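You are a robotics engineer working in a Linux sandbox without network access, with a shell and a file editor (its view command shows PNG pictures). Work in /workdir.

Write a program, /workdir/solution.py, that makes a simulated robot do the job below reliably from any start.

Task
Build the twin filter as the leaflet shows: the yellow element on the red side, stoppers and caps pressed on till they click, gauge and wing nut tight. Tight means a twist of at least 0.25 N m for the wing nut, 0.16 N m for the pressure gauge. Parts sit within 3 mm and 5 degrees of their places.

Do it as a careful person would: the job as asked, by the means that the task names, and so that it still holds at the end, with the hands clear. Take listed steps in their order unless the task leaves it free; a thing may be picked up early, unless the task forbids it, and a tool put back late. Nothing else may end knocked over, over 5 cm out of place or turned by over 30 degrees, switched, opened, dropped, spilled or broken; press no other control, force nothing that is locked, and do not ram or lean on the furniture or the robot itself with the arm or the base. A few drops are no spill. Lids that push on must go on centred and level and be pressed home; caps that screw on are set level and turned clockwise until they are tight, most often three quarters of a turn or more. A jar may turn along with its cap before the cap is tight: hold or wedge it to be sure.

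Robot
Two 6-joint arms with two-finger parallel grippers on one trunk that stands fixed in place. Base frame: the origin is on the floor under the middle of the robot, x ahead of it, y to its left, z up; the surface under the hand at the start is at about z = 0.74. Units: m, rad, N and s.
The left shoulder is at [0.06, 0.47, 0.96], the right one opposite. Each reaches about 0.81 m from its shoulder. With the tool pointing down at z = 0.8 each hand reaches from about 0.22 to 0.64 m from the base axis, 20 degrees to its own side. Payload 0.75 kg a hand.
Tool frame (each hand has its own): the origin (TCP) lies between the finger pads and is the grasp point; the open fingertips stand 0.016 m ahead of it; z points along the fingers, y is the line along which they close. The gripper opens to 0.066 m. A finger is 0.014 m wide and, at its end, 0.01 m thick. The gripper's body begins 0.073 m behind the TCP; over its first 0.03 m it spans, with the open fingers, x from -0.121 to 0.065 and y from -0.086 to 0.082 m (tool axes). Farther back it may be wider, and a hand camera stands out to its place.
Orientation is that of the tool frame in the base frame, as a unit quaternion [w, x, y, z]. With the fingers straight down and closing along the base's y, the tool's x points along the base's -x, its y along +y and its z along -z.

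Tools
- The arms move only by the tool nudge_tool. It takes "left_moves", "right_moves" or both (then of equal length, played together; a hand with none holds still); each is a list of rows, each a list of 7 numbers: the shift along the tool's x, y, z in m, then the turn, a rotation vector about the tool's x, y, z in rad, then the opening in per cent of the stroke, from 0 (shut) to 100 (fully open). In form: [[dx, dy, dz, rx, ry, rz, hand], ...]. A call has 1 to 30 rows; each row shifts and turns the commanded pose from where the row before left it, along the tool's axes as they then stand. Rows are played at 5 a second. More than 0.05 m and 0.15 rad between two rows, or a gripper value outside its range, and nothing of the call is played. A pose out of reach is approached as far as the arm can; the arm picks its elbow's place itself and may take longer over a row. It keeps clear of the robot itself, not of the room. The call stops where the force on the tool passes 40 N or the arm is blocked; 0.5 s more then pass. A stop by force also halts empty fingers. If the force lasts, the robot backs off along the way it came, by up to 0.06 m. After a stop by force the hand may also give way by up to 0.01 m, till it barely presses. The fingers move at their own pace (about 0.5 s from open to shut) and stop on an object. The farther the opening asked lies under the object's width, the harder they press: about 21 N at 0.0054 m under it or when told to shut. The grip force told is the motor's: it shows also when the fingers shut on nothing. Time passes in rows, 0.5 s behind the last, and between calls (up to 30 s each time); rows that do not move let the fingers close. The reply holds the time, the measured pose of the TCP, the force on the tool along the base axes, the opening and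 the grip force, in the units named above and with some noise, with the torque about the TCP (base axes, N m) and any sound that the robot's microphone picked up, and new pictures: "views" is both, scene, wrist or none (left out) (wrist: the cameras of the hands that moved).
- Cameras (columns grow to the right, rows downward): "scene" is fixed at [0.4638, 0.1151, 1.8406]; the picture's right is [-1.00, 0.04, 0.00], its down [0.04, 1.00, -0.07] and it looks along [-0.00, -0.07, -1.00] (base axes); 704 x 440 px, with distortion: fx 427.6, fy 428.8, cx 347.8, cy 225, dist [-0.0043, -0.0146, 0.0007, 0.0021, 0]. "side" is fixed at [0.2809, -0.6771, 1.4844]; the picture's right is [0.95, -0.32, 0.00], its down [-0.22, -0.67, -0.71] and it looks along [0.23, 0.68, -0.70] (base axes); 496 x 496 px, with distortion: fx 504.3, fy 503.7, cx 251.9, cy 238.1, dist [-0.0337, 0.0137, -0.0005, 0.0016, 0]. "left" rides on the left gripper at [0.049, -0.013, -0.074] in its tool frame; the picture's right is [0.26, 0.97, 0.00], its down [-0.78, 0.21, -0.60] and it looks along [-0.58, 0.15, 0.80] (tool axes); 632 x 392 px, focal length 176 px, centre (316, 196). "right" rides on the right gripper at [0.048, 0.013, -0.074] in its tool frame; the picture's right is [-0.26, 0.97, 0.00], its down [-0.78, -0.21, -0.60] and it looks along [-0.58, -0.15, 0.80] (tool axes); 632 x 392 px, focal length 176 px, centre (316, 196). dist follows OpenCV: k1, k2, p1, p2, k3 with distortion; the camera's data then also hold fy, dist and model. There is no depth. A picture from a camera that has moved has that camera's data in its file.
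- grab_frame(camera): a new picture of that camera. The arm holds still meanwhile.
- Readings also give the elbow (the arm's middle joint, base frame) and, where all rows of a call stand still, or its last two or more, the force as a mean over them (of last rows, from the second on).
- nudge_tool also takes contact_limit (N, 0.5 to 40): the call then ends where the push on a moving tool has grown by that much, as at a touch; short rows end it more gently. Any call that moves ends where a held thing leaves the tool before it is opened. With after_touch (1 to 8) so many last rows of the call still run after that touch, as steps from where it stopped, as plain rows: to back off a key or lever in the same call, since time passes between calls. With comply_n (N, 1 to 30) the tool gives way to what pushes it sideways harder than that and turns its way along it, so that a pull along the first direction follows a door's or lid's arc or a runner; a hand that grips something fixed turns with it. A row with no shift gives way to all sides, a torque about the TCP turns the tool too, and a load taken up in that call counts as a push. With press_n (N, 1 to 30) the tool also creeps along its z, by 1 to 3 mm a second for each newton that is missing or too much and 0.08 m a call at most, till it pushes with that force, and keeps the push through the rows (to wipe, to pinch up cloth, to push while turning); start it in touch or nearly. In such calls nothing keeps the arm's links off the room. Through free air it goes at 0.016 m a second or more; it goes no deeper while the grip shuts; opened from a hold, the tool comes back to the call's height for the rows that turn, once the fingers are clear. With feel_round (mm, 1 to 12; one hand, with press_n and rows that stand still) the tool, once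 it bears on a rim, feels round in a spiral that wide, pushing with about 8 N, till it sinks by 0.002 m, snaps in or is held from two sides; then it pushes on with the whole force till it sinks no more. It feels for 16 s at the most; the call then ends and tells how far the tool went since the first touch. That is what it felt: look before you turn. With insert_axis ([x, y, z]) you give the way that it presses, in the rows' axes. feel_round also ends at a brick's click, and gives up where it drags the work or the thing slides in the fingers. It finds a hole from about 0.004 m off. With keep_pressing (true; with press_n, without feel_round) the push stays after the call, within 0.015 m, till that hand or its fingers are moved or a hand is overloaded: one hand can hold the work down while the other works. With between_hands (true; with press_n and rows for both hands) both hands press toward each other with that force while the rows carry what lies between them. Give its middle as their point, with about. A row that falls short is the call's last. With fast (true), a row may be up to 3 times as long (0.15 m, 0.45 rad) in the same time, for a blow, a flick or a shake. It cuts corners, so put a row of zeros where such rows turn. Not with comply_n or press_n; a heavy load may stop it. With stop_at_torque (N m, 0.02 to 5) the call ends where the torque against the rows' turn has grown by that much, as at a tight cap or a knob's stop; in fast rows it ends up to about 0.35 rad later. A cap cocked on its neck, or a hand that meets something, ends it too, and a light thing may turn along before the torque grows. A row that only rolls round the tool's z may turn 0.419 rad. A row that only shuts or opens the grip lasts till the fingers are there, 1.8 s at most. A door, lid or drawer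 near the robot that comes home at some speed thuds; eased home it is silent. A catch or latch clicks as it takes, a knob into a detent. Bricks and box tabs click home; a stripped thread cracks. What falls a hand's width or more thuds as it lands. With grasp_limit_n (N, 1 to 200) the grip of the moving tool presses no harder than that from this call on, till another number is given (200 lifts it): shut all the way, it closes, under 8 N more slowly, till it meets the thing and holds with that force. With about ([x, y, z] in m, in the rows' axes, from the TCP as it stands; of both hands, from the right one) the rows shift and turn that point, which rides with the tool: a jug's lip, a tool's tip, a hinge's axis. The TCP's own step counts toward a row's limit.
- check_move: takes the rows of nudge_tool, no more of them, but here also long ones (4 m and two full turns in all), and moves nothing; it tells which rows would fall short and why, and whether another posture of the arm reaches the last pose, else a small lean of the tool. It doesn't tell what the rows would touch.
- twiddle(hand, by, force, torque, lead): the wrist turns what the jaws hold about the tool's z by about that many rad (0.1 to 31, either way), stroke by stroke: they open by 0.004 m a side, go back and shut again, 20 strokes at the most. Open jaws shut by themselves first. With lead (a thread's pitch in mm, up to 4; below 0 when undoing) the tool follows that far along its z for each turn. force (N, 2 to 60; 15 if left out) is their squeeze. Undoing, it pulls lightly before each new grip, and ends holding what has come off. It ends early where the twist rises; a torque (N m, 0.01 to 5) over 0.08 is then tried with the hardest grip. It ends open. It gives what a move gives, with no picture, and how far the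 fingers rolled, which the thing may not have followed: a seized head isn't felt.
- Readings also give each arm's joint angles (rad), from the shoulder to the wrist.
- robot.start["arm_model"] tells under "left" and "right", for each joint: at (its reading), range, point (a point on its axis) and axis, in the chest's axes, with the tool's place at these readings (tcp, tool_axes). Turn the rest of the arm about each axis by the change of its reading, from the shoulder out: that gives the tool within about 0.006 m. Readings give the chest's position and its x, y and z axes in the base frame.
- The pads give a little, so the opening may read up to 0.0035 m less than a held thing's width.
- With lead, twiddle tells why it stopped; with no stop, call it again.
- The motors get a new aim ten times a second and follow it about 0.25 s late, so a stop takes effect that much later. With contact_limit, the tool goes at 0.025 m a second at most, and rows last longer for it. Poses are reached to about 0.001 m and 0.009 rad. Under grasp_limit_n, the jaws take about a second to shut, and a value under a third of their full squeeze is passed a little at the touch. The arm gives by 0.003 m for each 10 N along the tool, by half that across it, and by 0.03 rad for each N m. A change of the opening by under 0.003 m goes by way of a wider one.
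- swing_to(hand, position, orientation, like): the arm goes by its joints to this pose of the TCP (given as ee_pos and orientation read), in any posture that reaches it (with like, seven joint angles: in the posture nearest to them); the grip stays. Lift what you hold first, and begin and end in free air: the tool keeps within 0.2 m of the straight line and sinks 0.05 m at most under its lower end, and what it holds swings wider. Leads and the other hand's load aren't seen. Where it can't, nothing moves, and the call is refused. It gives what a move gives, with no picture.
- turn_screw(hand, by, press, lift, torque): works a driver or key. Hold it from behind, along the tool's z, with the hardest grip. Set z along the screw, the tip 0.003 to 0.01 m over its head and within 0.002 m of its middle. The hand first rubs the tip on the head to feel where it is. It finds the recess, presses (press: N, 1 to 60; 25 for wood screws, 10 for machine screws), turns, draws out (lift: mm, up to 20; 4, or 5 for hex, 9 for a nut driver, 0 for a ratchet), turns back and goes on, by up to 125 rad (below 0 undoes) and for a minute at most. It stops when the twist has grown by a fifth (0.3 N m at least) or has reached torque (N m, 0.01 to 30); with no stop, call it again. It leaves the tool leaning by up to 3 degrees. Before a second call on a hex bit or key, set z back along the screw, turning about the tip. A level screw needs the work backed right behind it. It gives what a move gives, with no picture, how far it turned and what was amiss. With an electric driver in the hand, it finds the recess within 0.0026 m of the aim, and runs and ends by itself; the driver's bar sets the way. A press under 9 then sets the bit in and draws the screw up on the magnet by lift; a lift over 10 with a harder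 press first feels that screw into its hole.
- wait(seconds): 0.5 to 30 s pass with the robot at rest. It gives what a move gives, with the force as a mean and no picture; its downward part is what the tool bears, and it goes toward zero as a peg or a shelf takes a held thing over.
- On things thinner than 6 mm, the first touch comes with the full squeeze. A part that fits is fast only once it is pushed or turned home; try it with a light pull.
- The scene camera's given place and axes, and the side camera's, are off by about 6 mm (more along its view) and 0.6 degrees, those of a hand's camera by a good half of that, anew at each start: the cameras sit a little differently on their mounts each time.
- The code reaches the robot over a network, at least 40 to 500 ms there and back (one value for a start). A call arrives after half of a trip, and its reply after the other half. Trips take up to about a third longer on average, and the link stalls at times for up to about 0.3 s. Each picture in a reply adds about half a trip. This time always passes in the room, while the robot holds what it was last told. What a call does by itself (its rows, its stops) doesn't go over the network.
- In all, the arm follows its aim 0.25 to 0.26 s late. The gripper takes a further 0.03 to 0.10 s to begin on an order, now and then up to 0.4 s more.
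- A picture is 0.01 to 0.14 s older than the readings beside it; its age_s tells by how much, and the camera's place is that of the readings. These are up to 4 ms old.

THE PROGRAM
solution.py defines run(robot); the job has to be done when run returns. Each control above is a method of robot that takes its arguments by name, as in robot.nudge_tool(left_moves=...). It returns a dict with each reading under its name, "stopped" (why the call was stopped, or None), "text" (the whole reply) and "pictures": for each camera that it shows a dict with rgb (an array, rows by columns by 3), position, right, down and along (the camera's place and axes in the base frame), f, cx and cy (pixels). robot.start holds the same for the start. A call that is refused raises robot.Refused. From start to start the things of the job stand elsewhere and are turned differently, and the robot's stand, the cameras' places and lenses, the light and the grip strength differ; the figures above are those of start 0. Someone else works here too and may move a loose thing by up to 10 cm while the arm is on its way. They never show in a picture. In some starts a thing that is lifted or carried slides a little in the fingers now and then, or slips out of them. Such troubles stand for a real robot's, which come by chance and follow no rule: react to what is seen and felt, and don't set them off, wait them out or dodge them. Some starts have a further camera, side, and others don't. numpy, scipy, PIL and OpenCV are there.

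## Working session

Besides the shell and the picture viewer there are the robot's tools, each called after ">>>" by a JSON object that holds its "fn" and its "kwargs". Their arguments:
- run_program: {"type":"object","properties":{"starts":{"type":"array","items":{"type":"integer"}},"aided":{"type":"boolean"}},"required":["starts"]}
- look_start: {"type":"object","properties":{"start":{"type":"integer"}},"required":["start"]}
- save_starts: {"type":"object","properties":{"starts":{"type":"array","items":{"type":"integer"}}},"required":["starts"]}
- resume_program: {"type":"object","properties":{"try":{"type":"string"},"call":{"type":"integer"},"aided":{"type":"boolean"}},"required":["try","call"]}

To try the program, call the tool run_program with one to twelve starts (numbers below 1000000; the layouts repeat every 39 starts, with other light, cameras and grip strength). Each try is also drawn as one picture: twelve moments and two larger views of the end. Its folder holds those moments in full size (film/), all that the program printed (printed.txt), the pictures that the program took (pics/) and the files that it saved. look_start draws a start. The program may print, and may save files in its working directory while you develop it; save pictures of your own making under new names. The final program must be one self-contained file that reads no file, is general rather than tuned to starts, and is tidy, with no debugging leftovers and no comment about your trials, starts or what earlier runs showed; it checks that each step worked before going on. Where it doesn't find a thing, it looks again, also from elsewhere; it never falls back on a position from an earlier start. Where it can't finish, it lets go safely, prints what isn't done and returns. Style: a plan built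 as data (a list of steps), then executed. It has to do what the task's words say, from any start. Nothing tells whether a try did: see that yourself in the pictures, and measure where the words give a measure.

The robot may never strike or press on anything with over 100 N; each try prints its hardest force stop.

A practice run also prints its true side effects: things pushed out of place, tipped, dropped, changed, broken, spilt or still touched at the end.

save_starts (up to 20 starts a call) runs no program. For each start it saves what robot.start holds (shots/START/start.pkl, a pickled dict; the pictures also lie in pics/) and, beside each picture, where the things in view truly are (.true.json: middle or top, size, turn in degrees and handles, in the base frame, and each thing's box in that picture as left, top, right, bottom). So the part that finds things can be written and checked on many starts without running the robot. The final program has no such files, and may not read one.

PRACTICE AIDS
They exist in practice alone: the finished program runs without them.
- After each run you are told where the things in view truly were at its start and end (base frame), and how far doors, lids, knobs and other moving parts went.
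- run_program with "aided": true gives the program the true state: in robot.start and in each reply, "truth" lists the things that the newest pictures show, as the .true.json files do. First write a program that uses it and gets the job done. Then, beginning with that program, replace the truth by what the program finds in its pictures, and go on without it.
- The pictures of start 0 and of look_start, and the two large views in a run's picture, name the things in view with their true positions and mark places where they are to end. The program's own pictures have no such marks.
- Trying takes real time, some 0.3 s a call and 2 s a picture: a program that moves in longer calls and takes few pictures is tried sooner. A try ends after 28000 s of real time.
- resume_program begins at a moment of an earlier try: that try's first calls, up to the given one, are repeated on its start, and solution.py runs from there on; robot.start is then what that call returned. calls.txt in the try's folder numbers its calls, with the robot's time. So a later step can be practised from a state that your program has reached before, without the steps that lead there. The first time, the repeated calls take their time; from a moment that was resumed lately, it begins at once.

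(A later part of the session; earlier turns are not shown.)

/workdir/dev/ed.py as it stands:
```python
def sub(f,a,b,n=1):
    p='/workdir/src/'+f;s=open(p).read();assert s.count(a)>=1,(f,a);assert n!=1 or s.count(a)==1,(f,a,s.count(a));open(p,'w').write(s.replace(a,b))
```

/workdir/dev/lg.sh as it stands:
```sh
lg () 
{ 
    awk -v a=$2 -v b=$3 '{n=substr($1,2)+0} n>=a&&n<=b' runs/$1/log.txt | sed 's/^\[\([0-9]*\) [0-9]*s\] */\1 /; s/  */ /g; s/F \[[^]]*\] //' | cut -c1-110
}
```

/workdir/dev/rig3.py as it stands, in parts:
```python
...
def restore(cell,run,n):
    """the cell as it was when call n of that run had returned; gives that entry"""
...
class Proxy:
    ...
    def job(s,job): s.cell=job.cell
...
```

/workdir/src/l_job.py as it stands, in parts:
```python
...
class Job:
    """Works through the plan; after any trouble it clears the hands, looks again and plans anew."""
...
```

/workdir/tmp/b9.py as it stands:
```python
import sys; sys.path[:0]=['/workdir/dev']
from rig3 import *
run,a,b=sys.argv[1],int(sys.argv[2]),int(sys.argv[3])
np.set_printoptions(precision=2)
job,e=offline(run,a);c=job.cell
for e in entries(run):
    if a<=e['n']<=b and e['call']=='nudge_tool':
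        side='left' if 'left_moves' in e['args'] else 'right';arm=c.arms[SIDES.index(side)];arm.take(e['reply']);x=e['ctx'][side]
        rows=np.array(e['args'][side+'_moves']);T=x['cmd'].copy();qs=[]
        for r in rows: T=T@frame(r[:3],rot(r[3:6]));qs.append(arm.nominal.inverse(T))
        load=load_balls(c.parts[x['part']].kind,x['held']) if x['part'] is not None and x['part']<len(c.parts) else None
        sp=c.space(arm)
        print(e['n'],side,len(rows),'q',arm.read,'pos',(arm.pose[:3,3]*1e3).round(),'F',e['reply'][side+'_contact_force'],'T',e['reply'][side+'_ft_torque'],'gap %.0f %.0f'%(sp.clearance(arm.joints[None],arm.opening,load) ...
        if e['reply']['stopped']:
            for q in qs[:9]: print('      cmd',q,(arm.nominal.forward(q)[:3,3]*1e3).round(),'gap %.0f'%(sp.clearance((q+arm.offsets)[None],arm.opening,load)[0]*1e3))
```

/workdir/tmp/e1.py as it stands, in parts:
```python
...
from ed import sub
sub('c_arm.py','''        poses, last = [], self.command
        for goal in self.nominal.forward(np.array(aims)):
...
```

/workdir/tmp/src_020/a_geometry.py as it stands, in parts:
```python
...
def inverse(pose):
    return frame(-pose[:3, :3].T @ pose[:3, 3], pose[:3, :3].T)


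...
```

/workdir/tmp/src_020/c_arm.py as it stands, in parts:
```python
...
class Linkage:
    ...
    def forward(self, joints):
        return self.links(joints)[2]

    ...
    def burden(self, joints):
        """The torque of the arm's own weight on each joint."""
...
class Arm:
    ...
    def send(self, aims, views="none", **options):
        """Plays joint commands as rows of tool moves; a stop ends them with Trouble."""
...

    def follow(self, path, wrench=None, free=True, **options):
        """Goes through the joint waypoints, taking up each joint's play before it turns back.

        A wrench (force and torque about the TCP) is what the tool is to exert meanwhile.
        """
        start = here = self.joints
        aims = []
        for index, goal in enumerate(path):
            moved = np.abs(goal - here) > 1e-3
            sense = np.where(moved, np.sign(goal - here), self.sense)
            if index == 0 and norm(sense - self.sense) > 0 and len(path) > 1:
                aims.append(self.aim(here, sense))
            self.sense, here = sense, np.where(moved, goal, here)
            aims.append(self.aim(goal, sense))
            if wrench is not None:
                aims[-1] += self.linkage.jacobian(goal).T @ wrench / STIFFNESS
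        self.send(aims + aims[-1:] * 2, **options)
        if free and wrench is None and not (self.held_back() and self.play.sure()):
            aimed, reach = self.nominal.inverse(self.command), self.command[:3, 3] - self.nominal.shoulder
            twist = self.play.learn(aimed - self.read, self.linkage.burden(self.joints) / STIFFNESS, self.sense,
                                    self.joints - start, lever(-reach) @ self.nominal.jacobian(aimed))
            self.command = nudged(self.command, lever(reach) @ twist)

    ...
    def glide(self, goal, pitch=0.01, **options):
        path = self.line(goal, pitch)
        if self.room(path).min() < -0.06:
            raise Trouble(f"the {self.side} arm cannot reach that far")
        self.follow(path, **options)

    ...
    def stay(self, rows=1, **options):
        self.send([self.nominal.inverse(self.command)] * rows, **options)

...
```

```bash
cd /workdir; python tmp/b9.py 022_start66 281 296 | grep -v cmd | cut -c1-200 | head -30; source dev/lg.sh; lg 022_start66 276 296 | head -20
```

```text
281 left 6 q [-0.84  1.01  0.98  0.43  0.69 -0.29] pos [537.  29. 774.] F [10.3, -10.6, -8.8] T [-0.11, -0.1, -0.09] gap 3 13 None
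282 left 5 q [-0.84  1.    0.98  0.44  0.69 -0.3 ] pos [541.  28. 785.] F [-0.7, 0.0, -8.2] T [0.07, 0.08, 0.04] gap 6 18 None
283 left 1 q [-0.84  1.    0.98  0.44  0.69 -0.3 ] pos [541.  28. 785.] F [1.3, 0.2, -7.8] T [0.09, 0.02, 0.04] gap 6 18 None
284 left 29 q [-0.83  0.98  1.02  0.41  0.55 -0.32] pos [548.  16. 790.] F [-8.5, 11.1, -1.3] T [-0.2, 0.0, -0.04] gap 11 14 STOP
285 left 2 q [-0.83  0.98  1.02  0.42  0.55 -0.32] pos [548.  17. 790.] F [3.4, -2.2, -1.7] T [0.16, 0.14, 0.08] gap 11 14 None
286 left 9 q [-0.83  0.97  1.03  0.4   0.58 -0.29] pos [545.  21. 792.] F [3.9, -5.0, -1.9] T [0.16, 0.17, 0.11] gap 14 16 STOP
287 left 2 q [-0.83  0.97  1.03  0.4   0.58 -0.29] pos [545.  21. 792.] F [2.5, -3.9, -1.3] T [0.16, 0.13, 0.07] gap 15 16 None
288 left 9 q [-0.83  0.87  1.02  0.37  0.64 -0.25] pos [548.  18. 851.] F [-1.4, 1.9, -8.4] T [-0.1, -0.17, -0.08] gap 38 38 None
289 left 29 q [ 0.22  0.72  1.54 -0.58  0.67  1.36] pos [594. 525. 782.] F [1.8, -0.3, -0.5] T [0.18, -0.14, 0.08] gap 12 24 None
290 left 3 q [ 0.22  0.73  1.53 -0.58  0.66  1.35] pos [596. 527. 777.] F [-9.1, -1.7, -0.1] T [-0.1, 0.16, -0.11] gap 7 19 None
291 left 3 q [ 0.22  0.74  1.53 -0.58  0.65  1.35] pos [596. 526. 772.] F [3.0, 1.1, 0.2] T [-0.14, 0.15, -0.08] gap 2 14 None
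292 left 3 q [ 0.22  0.75  1.53 -0.59  0.64  1.36] pos [595. 526. 768.] F [4.5, 0.4, -1.3] T [-0.1, 0.14, -0.1] gap -2 10 None
293 left 3 q [ 0.22  0.75  1.53 -0.59  0.64  1.36] pos [596. 526. 767.] F [-9.5, -3.4, 1.9] T [-0.01, 0.0, -0.07] gap -3 9 None
294 left 3 q [ 0.22  0.75  1.52 -0.59  0.64  1.37] pos [597. 526. 766.] F [-10.1, -2.5, 4.1] T [-0.04, 0.19, -0.11] gap -3 9 None
295 left 3 q [ 0.22  0.75  1.52 -0.58  0.64  1.36] pos [597. 526. 767.] F [2.4, -0.6, -1.2] T [0.07, -0.28, 0.17] gap -3 10 None
296 left 3 q [ 0.22  0.75  1.52 -0.58  0.64  1.36] pos [597. 526. 767.] F [1.3, 0.5, -2.6] T [0.01, -0.13, 0.08] gap 9 9 None
276 sight 0.62 169 sur 2 False [ 0.9 -0.8 -0.9 -0.1 -0.1 0. ]
276 grasp 1 lean 30 az 1 cost 9.3 raised 0.0
278 at grasp -2 [-1.4 0.3 -0.4 0.5 0.1 0. ] 
280 gripped 26.3 force 32.9
283 held 0.57 157 False [ 0.5 0.6 4.6 0.1 -1.8 0.8] op 25.9
284 TEXT ['stopped in row 5 (left hand): the force on the tool passed its limit at 40 N (the readings are from
284 TROUBLE the left arm was stopped: stopped in row 5 (left hand): the force on the tool passed its limit at 
286 TEXT ['stopped in row 8 (left hand): the arm was blocked; the commanded pose is now the measured one']
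286 TROUBLE back the left arm was stopped: stopped in row 8 (left hand): the arm was blocked; the commanded po
291 to 5 [-0.4 -0.5 4.6] tilt 0.3 op 25.9 
292 to 2 [-0.5 -1. 0.9] tilt 0.3 op 25.9 
293 to -1 [ 0.2 -0.2 -0.4] tilt 0.2 op 25.9 
294 to -4 [ 0.8 0.4 -0.6] tilt 0.1 op 25.9 
```

```bash
cd /workdir; python tmp/b9.py 022_start51 914 928 | grep -v cmd | cut -c1-200 | head -30; source dev/lg.sh; lg 022_start51 905 930 | head -20
```

```text
914 left 6 q [-1.1   1.    0.89  0.08  1.05  1.61] pos [349. -78. 786.] F [4.5, -7.9, -8.3] T [-0.09, -0.15, 0.01] gap 3 16 None
915 left 3 q [-1.1   0.99  0.89  0.08  1.05  1.61] pos [349. -79. 789.] F [7.9, -16.8, -6.3] T [0.14, -0.02, 0.03] gap 6 19 None
916 left 1 q [-1.1   0.99  0.89  0.08  1.05  1.61] pos [349. -79. 789.] F [8.3, -14.7, -7.8] T [0.1, 0.02, 0.0] gap 6 19 None
917 left 29 q [-1.12  0.99  0.81  0.19  1.11  1.55] pos [361. -87. 819.] F [2.4, -4.9, -2.3] T [0.21, 0.02, 0.05] gap 27 38 STOP
918 left 2 q [-1.12  0.99  0.81  0.19  1.11  1.55] pos [362. -87. 819.] F [-2.3, 4.4, -1.9] T [0.04, 0.08, 0.03] gap 27 38 None
919 left 9 q [-1.13  0.92  0.77  0.18  1.19  1.58] pos [361. -90. 872.] F [-0.3, -0.7, -9.0] T [-0.16, -0.13, -0.03] gap 40 40 None
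920 left 30 q [-0.98  0.92  0.74  0.11  1.28  1.74] pos [426. -36. 878.] F [-8.0, 12.2, -5.2] T [-0.09, -0.22, -0.01] gap 10 10 STOP
921 left 2 q [-0.98  0.92  0.73  0.11  1.28  1.74] pos [427. -37. 881.] F [-5.4, 6.7, -3.1] T [0.04, 0.09, -0.02] gap 12 12 None
922 left 9 q [-0.98  0.89  0.58  0.11  1.41  1.76] pos [426. -41. 941.] F [-10.3, 15.9, -7.1] T [-0.19, -0.16, 0.02] gap 40 40 None
923 left 30 q [ 0.03  0.62  1.3  -0.12  1.13  0.26] pos [588. 463. 867.] F [1.2, 0.2, -0.7] T [-0.04, -0.05, 0.02] gap 40 40 None
924 left 10 q [ 0.2   0.72  1.45 -0.09  1.14 -0.08] pos [518. 550. 782.] F [1.8, 0.5, 0.0] T [-0.1, 0.1, -0.01] gap 15 26 None
925 left 3 q [ 0.21  0.73  1.47 -0.09  1.1  -0.08] pos [516. 553. 773.] F [3.6, 1.1, -0.5] T [-0.09, 0.28, -0.03] gap 6 17 None
926 left 3 q [ 0.2   0.73  1.46 -0.08  1.1  -0.09] pos [517. 552. 770.] F [-9.5, -1.9, 0.4] T [-0.14, 0.23, -0.02] gap 3 14 None
927 left 3 q [ 0.2   0.74  1.46 -0.08  1.09 -0.09] pos [518. 552. 768.] F [-4.6, -1.9, -0.3] T [-0.13, 0.25, 0.07] gap 0 12 None
928 left 3 q [ 0.2   0.74  1.46 -0.08  1.09 -0.09] pos [518. 552. 765.] F [-6.9, -1.8, -0.1] T [-0.09, 0.24, 0.04] gap -3 9 None
910 at grasp 7 [ 0.9 -3.1 2.7 -0.6 -0.5 0.1] 
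913 gripped 26.6 force 26.8
916 held 0.73 192 False [ 1.5 0.3 1.9 0.9 3.3 -0.6] op 25.6
917 TEXT ['stopped in row 5 (left hand): the arm was blocked; the commanded pose is now the measured one']
917 TROUBLE the left arm was stopped: stopped in row 5 (left hand): the arm was blocked; the commanded pose is
920 TEXT ['stopped in row 6 (left hand): the force on the tool passed its limit at 40 N (the readings are from
920 TROUBLE back the left arm was stopped: stopped in row 6 (left hand): the force on the tool passed its limi
926 to 5 [ 0.2 -1. 5.7] tilt 0.2 op 25.6 
927 to 2 [ 1.1 -1.1 3.2] tilt 0.4 op 25.6 
928 to -1 [ 1.1 -1. 0.3] tilt 0.3 op 25.6 
929 to -4 [ 1.1 -1. -1.7] tilt 0.3 op 25.6 
```

```bash
cd /workdir; cat dev/rig3.py | head -230; cat dev/stub_drop.py
```

```text
"""development rig for the whole job: logging proxy, truth comparison, resume"""
import sys; sys.path[:0]=['/workdir/dev','/workdir/src']
import os
os.environ.setdefault('OPENBLAS_NUM_THREADS','1')
import builtins,pickle,time,traceback
import numpy as np
builtins.tw=lambda x:np.r_[x[:3]*1e3,x[3:]*180/np.pi].round(1)
import l_job
from l_job import *
np.set_printoptions(precision=1,suppress=True,linewidth=200)
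ALL=KINDS+(EDGEWISE_YOKE,)
K={k.name:k for k in KINDS}
def truth_pose(t): return frame([t['centre'][0],t['centre'][1],t['foot_top_z'][0]],rot_z(t['yaw']*DEG))
def unpack(p): return {**p,'rgb':cv2.imdecode(p['png'],1)[:,:,::-1].copy()}
def entries(run):
    import glob
    for name in sorted(glob.glob(f'/workdir/runs/{run}/log*.pkl')):
      with open(name,'rb') as f:
        while True:
            try: yield pickle.load(f)
            except (EOFError,pickle.UnpicklingError): break
def snapshot(cell):
    ix=lambda p:next((i for i,q in enumerate(cell.parts) if q is p),None)
    return dict(early=getattr(cell.earlier,'n',None),base=cell.base,parts=[(ALL.index(p.kind),p.pose,p.cov,p.step and PLAN.index(p.step),p.on_base,p.done,p.doubted) for p in cell.parts],
      **{a.side:dict(read=a.read,off=a.offsets,mount=a.mount,root=a.linkage.root,cmd=a.command,sense=a.sense,op=a.opening,jaws=a.jaws,held=a.held,grasp=a.grasp,part=a.part and ix(a.part),play=(a.play.terms.copy(),a.play.cov.astype(np.float32))) for a in cell.arms})
def statics(cell):
    c=cell.calibration
    return dict(fix=[((LEAFLET,*BOARDS).index(s),T) for s,T in cell.fixtures],scene=cell.scene,table=cell.table,cal=(c.first,c.values,c.cov,[(cell.arms.index(v[0]),*v[1:]) for v in c.views]))
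EARLY={}
def restore(cell,run,n):
    """the cell as it was when call n of that run had returned; gives that entry"""
    for e in entries(run):
        if e['n']==n: break
    cell.handled=set(KINDS) if e['n']>70 else set()
    for x in entries(run):
        if x['n']==(e['ctx'].get('early') or EARLY.get(run,-1)): cell.earlier=Picture(unpack(x['reply']['pictures']['scene']))
        if x['n']>=n: break
    x=e['ctx'];S=pickle.load(open(f'/workdir/runs/{run}/state.pkl','rb'))
    cell.fixtures=[((LEAFLET,*BOARDS)[i],T) for i,T in S['fix']];cell.base=x['base'];cell.scene=S['scene'];cell.table=S['table']
    c=cell.calibration=Calibration(cell.arms,S['cal'][0]);c.values,c.cov=S['cal'][1:3];c.views=[(cell.arms[v[0]],*v[1:]) for v in S['cal'][3]]
    cell.parts=[Part(ALL[k],P,cov,None if s is None else PLAN[s],*r) for k,P,cov,s,*r in x['parts']]
    for a in cell.arms:
        d=x[a.side];a.offsets,a.mount,a.linkage,a.command,a.sense,a.jaws,a.held,a.grasp=d['off'],d['mount'],Linkage(d['root']),d['cmd'],d['sense'],d['jaws'],d['held'],d['grasp']
        a.part=None if d['part'] is None else cell.parts[d['part']];a.play.terms,a.play.cov=d['play'][0],d['play'][1].astype(float)
        a.read,a.opening=d['read'],d['op']
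        if a.side+'_opening' in e['reply']: a.take(e['reply'])
    return e
class Quiet:
    """stands in for the robot offline"""
    def __init__(s,start): s.start=start
    def __getattr__(s,k): return print if k=='say' else (lambda *a,**k:None)
def offline(run,n):
    job=Job(Quiet(next(entries(run))['reply']));e=restore(job.cell,run,n);return job,e
def picture_of(cell,e):
    (c,p),=e['reply']['pictures'].items();pic=Picture(unpack(p))
    if c in SIDES:
        a=cell.arms[SIDES.index(c)];a.take(e['reply']);pic.pose=a.pose@a.mount;pic.screens=[(finger_shape(round(a.opening*500)),a.pose)]
    else: pic.pose=cell.scene
    return pic
class Proxy:
    def __init__(s,robot,first=0):
        s._r=robot;s.start=robot.start;s.Refused=robot.Refused;s.n=first;s.f=open('log.pkl','wb');s.t=open('log.txt','w');s.cell=None;s.label='';s.now=robot.start.get('t',0)
        s.truth=[];s.tb=None;s._truth(robot.start);s._dump('start',{},robot.start);s.cpu=time.process_time()
    def _truth(s,r):
        if r.get('truth'):
            s.truth=r['truth'];s.tb=next((t for t in s.truth if t['name']=='filter base'),s.tb)
    def _dump(s,name,k,r):
        r=dict(r)
        if 'pictures' in r: r['pictures']={c:{**{a:b for a,b in p.items() if a!='rgb'},'png':cv2.imencode('.png',np.ascontiguousarray(p['rgb'][:,:,::-1]))[1]} for c,p in r['pictures'].items()}
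        pickle.dump(dict(n=s.n,call=name,args=k,reply=r,tag=s.label,ctx=snapshot(s.cell) if s.cell else {}),s.f);s.f.flush()
        if s.f.tell()>33e6: s.f=open('log%05d.pkl'%s.n,'wb')
    troubles=0;most=14
    def say(s,*a):
        print(f'[{s.n} {s.now:.0f}s]',*a,file=s.t,flush=True)
        s.troubles+=str(a[0]).startswith('TROUBLE')
        if s.troubles==s.most: s.troubles+=1;raise RuntimeError('too many troubles')
    def job(s,job): s.cell=job.cell
    def tag(s,name): s.label=name
    def near_truth(s,part):
        """the true part of that name nearest to this one: miss in mm (cell frame), tilt"""
        if not s.truth: return ''
        shift=s.cell.base[:3,3]-truth_pose(s.tb)[:3,3];c=apply(part.pose,UP*part.kind.height*MM/2)
        d=[((np.array(t['centre'])+shift-c)*1e3,t) for t in s.truth if t['name']==part.kind.name]
        if not d: return 'true: not in view'
        m,t=min(d,key=lambda x:norm(x[0]));return f"true-est {m.round(0)} tilt {t['tilt']:.0f}"+(' WRONG' if norm(m)>10 else '')
    def found(s,merit,part,take,least):
        if take or merit>0.6 and least<.6: s.say('  found' if take else '  skip',part.kind.name,'%.2f'%merit,(part.middle*1e3).round(),'tilt %.0f'%(tilt(part.pose)/DEG),s.near_truth(part))
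    def gone(s,part,fit):
        if fit.score<.4 and fit.count>.3*len(part.kind.shape.points): s.say('  weak',part.kind.name,'%.2f %d/%d'%(fit.score,fit.count,len(part.kind.shape.points)),part.step and 'fitted',s.near_truth(part))
    def stock(s):
        s.label='';s.say('STOCK missing',[k.name for k in s.cell.missing()]);s.surveyed()
    def surveyed(s): pickle.dump(statics(s.cell),open('state.pkl','wb'))
    def move(s,step,m): s.say('MOVE',step.name,'|',m.arm and m.arm.side,m.part and m.part.kind.name,'cost %.1f'%m.cost,'' if m.place is None else ('to',(m.place[:2,3]*1e3).round()),'cpu %.0f'%(time.process_time()-s.cpu))
    def on_base(s,kind,place):
        if not s.truth: return ''
        B=truth_pose(s.tb);c=[(apply(inverse(B),t['centre'])*1e3-np.array(place)-(0,0,kind.height/2),t) for t in s.truth if t['name']==kind.name]
        if not c: return 'not in view'
        d,t=min(c,key=lambda x:norm(x[0]));return f"true {d.round(1)} tilt {t['tilt']:.0f}"
    def done(s,step): s.say('DONE',step.name,s.on_base(step.kind,step.place),s.tb and (s.tb['centre'][:2],s.tb['yaw']))
    def __getattr__(s,name):
        fn=getattr(s._r,name)
        def call(**k):
            r=fn(**k);s.n+=1;s.now=r.get('t',s.now);s._truth(r);s._dump(name,k,r)
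            ex=[l for l in r['text'].split('\n') if not l.startswith(('left_','right_','chest','t:','stops so far','truth')) and 'joints allow' not in l and name!='grab_frame']
            if ex: s.say('TEXT',[e[:200] for e in ex])
            return r
        return call
def hand_log(hand,seat,what):
    a=hand.arm;now=a.pose@a.held;r=hand.cell.robot;extra=''
    if what=='hover':
        st=[st for st in PLAN if st.kind is a.part.kind];st=min(st,key=lambda st:norm((hand.cell.base@st.seat-seat)[:3,3]));extra=r.on_base(st.kind,st.place)
    hand.say('   ',what,((inverse(seat)@now)[:3,3]*1e3).round(1),'tilt %.1f'%(norm(turn_between(now[:3,2],seat[:3,2]))/DEG),'F',np.round(a.reply[a.side+'_contact_force']),'op %.1f'%(a.opening*1e3),extra)
Hand.log=hand_log
_look_down=Cell.look_down
def look_down(cell):
    p=_look_down(cell);p.n=cell.robot.n;return p
Cell.look_down=look_down
def serial(fn):
    import fcntl,ctypes,gc
    def call(*a,**k):
        with open('/tmp/rig3.lock%d'%(os.getpid()%2),'w') as f:
            try: return fn(*a,**k)
            finally: gc.collect();ctypes.CDLL(None).malloc_trim(0)
    return call
def main(robot,resume=None):
    Cell.sort_out=serial(Cell.sort_out)
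    P=Proxy(robot,resume[1] if resume else 0)
    if resume:
        def survey(cell): restore(cell,*resume)
        Cell.survey=survey
    try: l_job.run(P)
    except BaseException:
        P.say('CRASH',traceback.format_exc());raise
    import resource;P.say('END cpu %.0f rss %.0f'%(time.process_time()-P.cpu,resource.getrusage(0).ru_maxrss/1e3))
def harness(seed,chance=.36,most=7):
    """drops parts on purpose and leaves out most of the screwing, to practise the recovery"""
    rng=np.random.default_rng(seed);state=dict(plan=None,count=0);pick,follow=Hand.pick,Arm.follow
    def new_pick(hand,part,*a):
        state['plan']=None
        if state['count']<most and rng.random()<chance: state['plan']='lift' if rng.random()<.3 else 'go'
        pick(hand,part,*a)
    def new_follow(arm,path,*a,**k):
        if arm.part and not arm.part.step and sys._getframe(1).f_code.co_name==state['plan']:
            how=state['plan'];state['plan']=None;state['count']+=1
            follow(arm,path[:rng.integers(1,len(path)+1)])
            arm.robot.say('DROP',how,arm.part.kind.name,((arm.pose@arm.held)[:3,3]*1e3).round())
            arm.jaws=min(STROKE,arm.opening+.005);arm.stay(3);arm.jaws=0.;arm.stay(4)
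            raise Lost('dropped on purpose')
        follow(arm,path,*a,**k)
    def screw(job,part,hand=None):
        part.done=True
        if hand: hand.withdraw(part)
    Hand.pick,Arm.follow,Job.screw,Proxy.most=new_pick,new_follow,screw,22
import sys; sys.path[:0]=['/workdir/dev','/workdir/src']
import rig3
def run(robot):
    rig3.harness(int(abs(robot.start['left_ee_pos'][0])*1e4)+int(abs(robot.start['right_ee_pos'][1])*1e4))
    rig3.main(robot)
```

```bash
cd /workdir; cat > solution.py <<'E'
import sys; sys.path[:0]=['/workdir/dev','/workdir/src']
from rig3 import *
def run(robot):
    np.set_printoptions(precision=3)
    P=Proxy(robot,283);job=Job(P);c=job.cell;P.cell=c;restore(c,'022_start66',283)
    arm=c.arms[0];q0=arm.nominal.inverse(arm.command);r0=arm.read.copy()
    print('start',arm.read,'cmd',q0)
    def show(l): print(l,'cmd',arm.nominal.inverse(arm.command)[1].round(3),'read',arm.read,'F',arm.reply['left_contact_force'],'t %.1f'%arm.reply['t'],(arm.reply['stopped'] or '')[:50])
    for rate,rows in ((.01,10),(.02,6),(.03,5),(.05,4),(.05,6)):
        q=arm.nominal.inverse(arm.command)
        try: arm.send([q-np.eye(6)[1]*rate*(i+1) for i in range(rows)])
        except Trouble: pass
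        show('rate %.2f x %d'%(rate,rows))
        arm.stay(3);show('   stay')
        arm.glide(arm.linkage.forward(r0+arm.offsets+np.eye(6)[1]*-.01));show('   back')
E
```

```text
(no output)
```

>>> {"fn": "resume_program", "kwargs": {"try": "022_start66", "call": 283, "aided": true}}

```text
start 66: the program ran to its end; ended at 605 s after 15 calls; force stops 1, the hardest at 40 N; side effects: fu yoke is still touched; picture: runs/023_start66/film.png
truly, at the start (base frame, m): filter base middle [0.386, 0.033, 0.832], turned -89.0 degrees; seal ring middle [0.443, 0.396, 0.742], turned -90.0 degrees; yellow filter element middle [0.587, 0.302, 0.777], turned 54.0 degrees; polished tube middle [0.577, 0.144, 0.797], turned -62.0 degrees; tube lid middle [0.688, -0.218, 0.755], turned 71.0 degrees; seal ring middle [0.345, 0.288, 0.76], turned -93.0 degrees; white filter element middle [0.328, 0.196, 0.777], turned -135.0 degrees; polished tube middle [0.583, 0.228, 0.797], turned 67.0 degrees; tube lid middle [0.479, -0.305, 0.755], turned -131.0 degrees; blue yoke middle [0.544, 0.027, 0.746], turned 139.0 degrees; green stopper middle [0.364, 0.412, 0.762], turned -1.0 degrees; red port cap middle [0.606, 0.015, 0.749], turned -100.0 degrees; green stopper middle [0.447, 0.261, 0.753], turned -135.0 degrees; blue port cap middle [0.226, -0.055, 0.749], turned 148.0 degrees; wing nut middle [0.245, 0.031, 0.753], turned 44.0 degrees; pressure gauge middle [0.473, -0.198, 0.757], turned 145.0 degrees
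truly, at the end (base frame, m): filter base middle [0.381, 0.027, 0.832], turned -88.0 degrees; seal ring middle [0.443, 0.396, 0.742], turned -90.0 degrees; yellow filter element middle [0.587, 0.302, 0.777], turned 54.0 degrees; polished tube middle [0.577, 0.144, 0.797], turned -62.0 degrees; tube lid middle [0.688, -0.218, 0.755], turned 71.0 degrees; seal ring middle [0.345, 0.288, 0.76], turned -93.0 degrees; white filter element middle [0.328, 0.196, 0.777], turned -135.0 degrees; polished tube middle [0.583, 0.228, 0.797], turned 67.0 degrees; tube lid middle [0.479, -0.305, 0.755], turned -131.0 degrees; blue yoke middle [0.549, 0.025, 0.781], turned 139.0 degrees; green stopper middle [0.364, 0.412, 0.762], turned -1.0 degrees; red port cap middle [0.606, 0.015, 0.749], turned -100.0 degrees; green stopper middle [0.447, 0.261, 0.753], turned -135.0 degrees; blue port cap middle [0.226, -0.055, 0.749], turned 148.0 degrees; wing nut middle [0.245, 0.031, 0.753], turned 44.0 degrees; pressure gauge middle [0.345, 0.026, 0.792], turned 116.0 degrees
start [-0.841  0.997  0.983  0.443  0.686 -0.305] cmd [-0.837  0.93   0.964  0.445  0.685 -0.307]
rate 0.01 x 10 cmd 0.83 read [-0.841  0.906  0.972  0.443  0.695 -0.312] F [0.2, -0.3, -8.7] t 582.8 
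   stay cmd 0.83 read [-0.841  0.904  0.972  0.443  0.695 -0.312] F [1.9, -1.9, -7.7] t 583.9 
   back cmd 0.977 read [-0.841  0.998  0.979  0.447  0.686 -0.312] F [-11.2, 12.6, -1.5] t 586.5 
rate 0.02 x 6 cmd 0.857 read [-0.841  0.927  0.977  0.447  0.688 -0.305] F [4.0, -5.7, -7.9] t 588.3 
   stay cmd 0.857 read [-0.841  0.927  0.977  0.447  0.688 -0.305] F [5.4, -6.2, -7.5] t 589.5 
   back cmd 0.972 read [-0.841  0.995  0.997  0.447  0.686 -0.312] F [-9.1, 9.3, -0.3] t 591.8 
rate 0.03 x 5 cmd 0.822 read [-0.841  0.892  0.997  0.447  0.688 -0.316] F [7.2, -9.3, -6.5] t 593.3 
   stay cmd 0.822 read [-0.841  0.892  0.997  0.447  0.688 -0.316] F [6.8, -8.3, -6.2] t 594.5 
   back cmd 0.969 read [-0.841  0.986  0.986  0.442  0.684 -0.305] F [-7.4, 8.7, -0.2] t 596.9 
rate 0.05 x 4 cmd 0.977 read [-0.841  0.977  0.977  0.436  0.696 -0.302] F [-1.1, 2.6, -2.1] t 598.5 stopped in row 4 (left hand): the arm was blocked;
   stay cmd 0.977 read [-0.841  0.977  0.976  0.436  0.696 -0.302] F [-2.5, 3.2, -2.0] t 599.6 
   back cmd 0.961 read [-0.841  0.977  0.977  0.449  0.688 -0.311] F [3.8, -4.4, -3.0] t 600.8 
rate 0.05 x 6 cmd 0.976 read [-0.841  0.976  0.984  0.45   0.686 -0.312] F [-6.4, 8.0, -2.1] t 602.2 stopped in row 4 (left hand): the force on the too
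   stay cmd 0.976 read [-0.841  0.976  0.984  0.45   0.686 -0.312] F [-2.2, 2.5, -2.3] t 603.5 
   back cmd 0.96 read [-0.841  0.976  0.984  0.449  0.679 -0.311] F [0.9, -1.5, -3.1] t 604.6
```

```bash
cd /workdir; sed -i 's/for rate,rows in .*:$/for rate,rows in ((.02,18),(.025,14),(.03,12),(.035,10),(.04,9),(.045,8)):/' solution.py; sed -i "s/arm.stay(3);show('   stay')/pass/; s/;show('   back')/;arm.glide(arm.linkage.forward(r0+arm.offsets+np.eye(6)[1]*-.03));arm.glide(arm.linkage.forward(r0+arm.offsets+np.eye(6)[1]*-.04));show('   back')/" solution.py; tail -8 solution.py
```

```text
    def show(l): print(l,'cmd',arm.nominal.inverse(arm.command)[1].round(3),'read',arm.read,'F',arm.reply['left_contact_force'],'t %.1f'%arm.reply['t'],(arm.reply['stopped'] or '')[:50])
    for rate,rows in ((.02,18),(.025,14),(.03,12),(.035,10),(.04,9),(.045,8)):
        q=arm.nominal.inverse(arm.command)
        try: arm.send([q-np.eye(6)[1]*rate*(i+1) for i in range(rows)])
        except Trouble: pass
        show('rate %.2f x %d'%(rate,rows))
        pass
        arm.glide(arm.linkage.forward(r0+arm.offsets+np.eye(6)[1]*-.01));arm.glide(arm.linkage.forward(r0+arm.offsets+np.eye(6)[1]*-.03));arm.glide(arm.linkage.forward(r0+arm.offsets+np.eye(6)[1]*-.04));show('   back')
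```

>>> {"fn": "resume_program", "kwargs": {"try": "022_start66", "call": 283, "aided": true}}

```text
start 66: the program ran to its end; ended at 641 s after 24 calls; force stops 2, the hardest at 40 N; side effects: fu yoke is still touched; picture: runs/024_start66/film.png
truly, at the start (base frame, m): filter base middle [0.386, 0.033, 0.832], turned -89.0 degrees; seal ring middle [0.443, 0.396, 0.742], turned -90.0 degrees; yellow filter element middle [0.587, 0.302, 0.777], turned 54.0 degrees; polished tube middle [0.577, 0.144, 0.797], turned -62.0 degrees; tube lid middle [0.688, -0.218, 0.755], turned 71.0 degrees; seal ring middle [0.345, 0.288, 0.76], turned -93.0 degrees; white filter element middle [0.328, 0.196, 0.777], turned -135.0 degrees; polished tube middle [0.583, 0.228, 0.797], turned 67.0 degrees; tube lid middle [0.479, -0.305, 0.755], turned -131.0 degrees; blue yoke middle [0.544, 0.027, 0.746], turned 139.0 degrees; green stopper middle [0.364, 0.412, 0.762], turned -1.0 degrees; red port cap middle [0.606, 0.015, 0.749], turned -100.0 degrees; green stopper middle [0.447, 0.261, 0.753], turned -135.0 degrees; blue port cap middle [0.226, -0.055, 0.749], turned 148.0 degrees; wing nut middle [0.245, 0.031, 0.753], turned 44.0 degrees; pressure gauge middle [0.473, -0.198, 0.757], turned 145.0 degrees
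truly, at the end (base frame, m): filter base middle [0.381, 0.027, 0.832], turned -88.0 degrees; seal ring middle [0.443, 0.396, 0.742], turned -90.0 degrees; yellow filter element middle [0.587, 0.302, 0.777], turned 54.0 degrees; polished tube middle [0.577, 0.144, 0.797], turned -62.0 degrees; tube lid middle [0.688, -0.218, 0.755], turned 71.0 degrees; seal ring middle [0.345, 0.288, 0.76], turned -93.0 degrees; white filter element middle [0.328, 0.196, 0.777], turned -135.0 degrees; polished tube middle [0.583, 0.228, 0.797], turned 67.0 degrees; tube lid middle [0.479, -0.305, 0.755], turned -131.0 degrees; blue yoke middle [0.552, 0.024, 0.796], turned 139.0 degrees; green stopper middle [0.364, 0.412, 0.762], turned -1.0 degrees; red port cap middle [0.606, 0.015, 0.749], turned -100.0 degrees; green stopper middle [0.447, 0.261, 0.753], turned -135.0 degrees; blue port cap middle [0.226, -0.055, 0.749], turned 148.0 degrees; wing nut middle [0.245, 0.031, 0.753], turned 44.0 degrees; pressure gauge middle [0.345, 0.026, 0.792], turned 116.0 degrees
start [-0.841  0.997  0.983  0.443  0.686 -0.305] cmd [-0.837  0.93   0.964  0.445  0.685 -0.307]
rate 0.02 x 18 cmd 0.57 read [-0.84   0.635  0.974  0.443  0.688 -0.305] F [10.1, -12.7, -2.5] t 584.3 
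   back cmd 0.884 read [-0.841  0.955  0.984  0.442  0.689 -0.298] F [5.6, -6.6, -7.6] t 593.2 
rate 0.03 x 14 cmd 0.534 read [-0.843  0.6    0.993  0.449  0.688 -0.311] F [10.8, -12.8, -0.8] t 596.6 
   back cmd 0.887 read [-0.841  0.953  0.991  0.438  0.679 -0.3  ] F [12.9, -14.7, -7.4] t 605.7 
rate 0.03 x 12 cmd 0.527 read [-0.843  0.593  0.995  0.447  0.689 -0.311] F [6.2, -9.2, -4.6] t 608.8 
   back cmd 0.887 read [-0.84   0.96   0.984  0.438  0.693 -0.295] F [2.2, -3.2, -8.4] t 618.1 
rate 0.04 x 10 cmd 0.537 read [-0.841  0.606  0.99   0.449  0.686 -0.305] F [8.2, -8.2, -4.2] t 620.8 
   back cmd 0.884 read [-0.84   0.958  0.979  0.447  0.691 -0.307] F [12.3, -13.4, -7.6] t 629.9 
rate 0.04 x 9 cmd 0.939 read [-0.84   0.939  0.988  0.443  0.693 -0.302] F [-5.0, 6.8, -2.5] t 631.2 stopped in row 4 (left hand): the force on the too
   back cmd 0.884 read [-0.843  0.958  0.979  0.436  0.695 -0.3  ] F [6.5, -7.8, -8.9] t 635.4 
rate 0.04 x 8 cmd 0.923 read [-0.843  0.923  0.993  0.442  0.695 -0.305] F [-8.3, 9.7, -2.9] t 636.7 stopped in row 4 (left hand): the force on the too
   back cmd 0.88 read [-0.838  0.949  0.988  0.445  0.682 -0.309] F [-1.2, 1.8, -8.6] t 641.4
```

```bash
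cd /workdir; cp dev/stub.py solution.py; cd dev; python - <<'E'
from ed import sub
sub('c_arm.py','''    def follow(self, path, wrench=None, free=True, **options):''','''    def paced(self, path):
        """The waypoints with more between them where the shoulder lifts much weight, which it does only slowly."""
        steps = []
        for start, end in zip([self.joints, *path], path):
            pace = np.interp(abs(self.linkage.burden(start)[1]), (10, 13, 14), (0.07, 0.025, 0.018))
            steps += list(np.linspace(start, end, 1 + max(1, math.ceil((start[1] - end[1]) / pace)))[1:])
        return steps

    def follow(self, path, wrench=None, free=True, **options):''')
sub('c_arm.py','''        start = here = self.joints
        aims = []
''','''        start = here = self.joints
        path, aims = self.paced(path), []
''')
E
cd ..; source dev/lg.sh; lg 022_start54 790 900 | grep -v '^[0-9]* turn\|^[0-9]* to ' | head -60
```

```text
796 base 0.78 93 [-1.2 -0.5 -0.2 0.1 -0. -0.1]
796 inspect 0.78 148 False [ 1.3 1.1 -0.1 -0.5 -1.8 -0.1]
796 DONE lay the yoke over the rod and the lids None
798 MOVE screw on the wing nut | right wing nut cost 0.9 cpu 155
798 grasp 0 lean 0 az 0 cost 0.9 raised 0.0
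801 sight 0.74 156 sur 1 False [-0.4 0.7 0.3 0.4 0.4 -0. ]
801 grasp 0 lean 0 az 0 cost 0.9 raised 0.0
803 sight 0.75 154 sur 0 False [ 0.1 0.3 0.1 -0. 0.2 0. ]
803 grasp 0 lean 0 az 0 cost 2.0 raised 0.0
806 at grasp 0 [-0.2 0.3 0.4 -0.2 -0. 0. ] 
808 gripped 4.4 force 23.3
809 TROUBLE the jaws did not close on the wing nut
813 scene base 0.79 [-0.2 -0.3 -0. 0. 0. 0.1]
829 found wing nut 0.94 [ 261. -177. 744.] tilt 164 
829 STOCK missing []
829 MOVE screw on the wing nut | right wing nut cost 42.2 ('to', array([ 580., -492.])) cpu 192
829 grasp 1 lean -170 az 0 cost 2.1 raised 0.0
832 sight 0.62 155 sur 12 True [-0.2 -0. -1.8 16.1 -6.3 0.6]
832 grasp 1 lean -140 az 0 cost 7.3 raised 0.0
834 sight 0.39 119 sur 14 False [-0.6 0.6 -5.7 -0.1 0. -0. ]
834 rival 0.24 144 merits 0.5 -0.8 tilt 88
834 grasp 1 lean -140 az 0 cost 5.4 raised 0.0
836 sight 0.42 119 sur 6 True [-0.3 4.6 -4.5 2.1 0.7 -2.9]
836 rival 0.28 145 merits 1.2 -0.4 tilt 88
836 TROUBLE the wing nut offers no grasp
840 TROUBLE no hand can get at the wing nut
841 scene base 0.79 [ 0. -0. -0. 0. 0. -0.]
858 found wing nut 0.65 [ 261. -173. 753.] tilt 0 
858 STOCK missing []
858 MOVE screw on the wing nut | right wing nut cost 1.0 cpu 223
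858 grasp 0 lean 20 az 0 cost 1.8 raised 0.0
861 sight 0.68 156 sur 0 False [-0.2 0.1 0.2 -0.4 0.2 -0. ]
861 grasp 0 lean 20 az 0 cost 1.4 raised 0.0
863 sight 0.69 149 sur 0 False [ 0.1 0.1 0.3 0.1 -0.1 -0. ]
863 grasp 0 lean 20 az 0 cost 1.4 raised 0.0
867 at grasp 0 [ 0.1 0.1 -0.1 0.1 0.1 0.1] 
869 gripped 47.2 force 22.3
871 held 0.74 139 False [ 0. -0.2 -0.6 0.1 -0. 0. ] op 47.2
873 held 0.69 137 False [ 0.1 -0.2 -0.3 0.2 0.3 0.2] op 47.2
873 base 0.68 149 [ 0.3 0.9 -0.3 0.1 0.1 -0. ]
873 hover [ 0.2 0.2 22.1] tilt 0.3 op 47.2 
875 held 0.70 137 False [ 0.1 -0.2 -0.4 0.2 0.3 0.1] op 47.2
875 base 0.71 139 [-0.5 1.3 0.1 0. 0.1 0.1]
875 hover [ 2.1 0.4 15.2] tilt 0.1 op 47.2 
877 held 0.69 137 False [ 0.2 -0.2 -0.4 0.2 0.3 0.1] op 47.2
877 base 0.70 140 [ 0.3 -0. -0. 0. 0.1 -0. ]
877 hover [ 0. -0.9 18. ] tilt 0.1 op 47.2 
879 held 0.69 137 False [ 0.2 -0.2 -0.4 0.2 0.3 0.1] op 47.2
879 base 0.70 140 [-0.2 0.1 -0.3 -0. 0.1 0. ]
879 hover [ 0.6 0.4 13.9] tilt 0.1 op 47.2 
891 next right 48 cost -5.7 lean 0
895 base 0.84 149 [ 1.4 -1.2 0. 0. -0. -0.1]
895 part 0.72 [-0.1 -0.5 -0.4 0.1 0. 0.4] h 7.1
897 at grasp 0 [ 0.1 0.2 1.1 0. -0.1 -0.1] 
899 gripped 46.9 force 23.1
```

```bash
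cd /workdir/dev; cat pics.py | head -40; python pics.py zoom 022_start54 803 832 836 861 2>&1 | tail -3
```

```text
"""python dev/pics.py run n1 n2 ... : wrist/scene pictures nearest to these calls, with the known parts drawn in"""
from rig3 import *
def draw(im,pic,shape,pose,col,k):
    for u in visible_edges(pic,shape,pose)[1]: cv2.circle(im,tuple(np.round((u+.5)*k-.5).astype(int)),1,col,-1)
def tile(run,n,k=1.5,over=True,crop=None):
    for e in entries(run):
        if e['n']>=n and e['reply'].get('pictures') and e['n']>0: break
    job,_=offline(run,e['n']);cell=job.cell;pic=picture_of(cell,e);im=cv2.resize(pic.rgb[:,:,::-1],None,fx=k,fy=k,interpolation=cv2.INTER_CUBIC)
    if over:
        for p in cell.parts:
            held=[a for a in cell.arms if a.part is p];P=held[0].pose@held[0].held if held else p.pose
            draw(im,cell.views([pic],p.kind.shape,P)[0],p.kind.shape,P,(0,0,255) if held else (255,0,255),k)
        for shape,P in cell.fixtures[1:]+[(BASE,cell.base)]: draw(im,cell.views([pic],shape,P)[0],shape,P,(255,0,0),k)
    if crop: x,y,w,h=[int(v*k) for v in crop];im=im[y:y+h,x:x+w].copy()
    cv2.putText(im,f"{run} {e['n']}",(5,18),0,.6,(0,255,255),2);return im
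def sheet(tiles,cols=2):
    H,W=max(t.shape[0] for t in tiles),max(t.shape[1] for t in tiles);tiles=[np.pad(t,((0,H-t.shape[0]),(0,W-t.shape[1]),(0,0))) for t in tiles]
    while len(tiles)%cols: tiles.append(tiles[0]*0)
    cv2.imwrite('/workdir/tmp/c.png',np.vstack([np.hstack(tiles[i:i+cols]) for i in range(0,len(tiles),cols)]))
if __name__=='__main__':
    T=[];run=None;over=True;k=1.25;crop=None
    for a in sys.argv[1:]:
        if a=='plain': over=False
        elif a=='zoom': k,crop=2.6,(200,100,240,200)
        elif 'start' in a: run=a
        else: T.append(tile(run,int(a),k,over,crop))
    sheet(T,3 if crop else 2);print('ok')
ok
```

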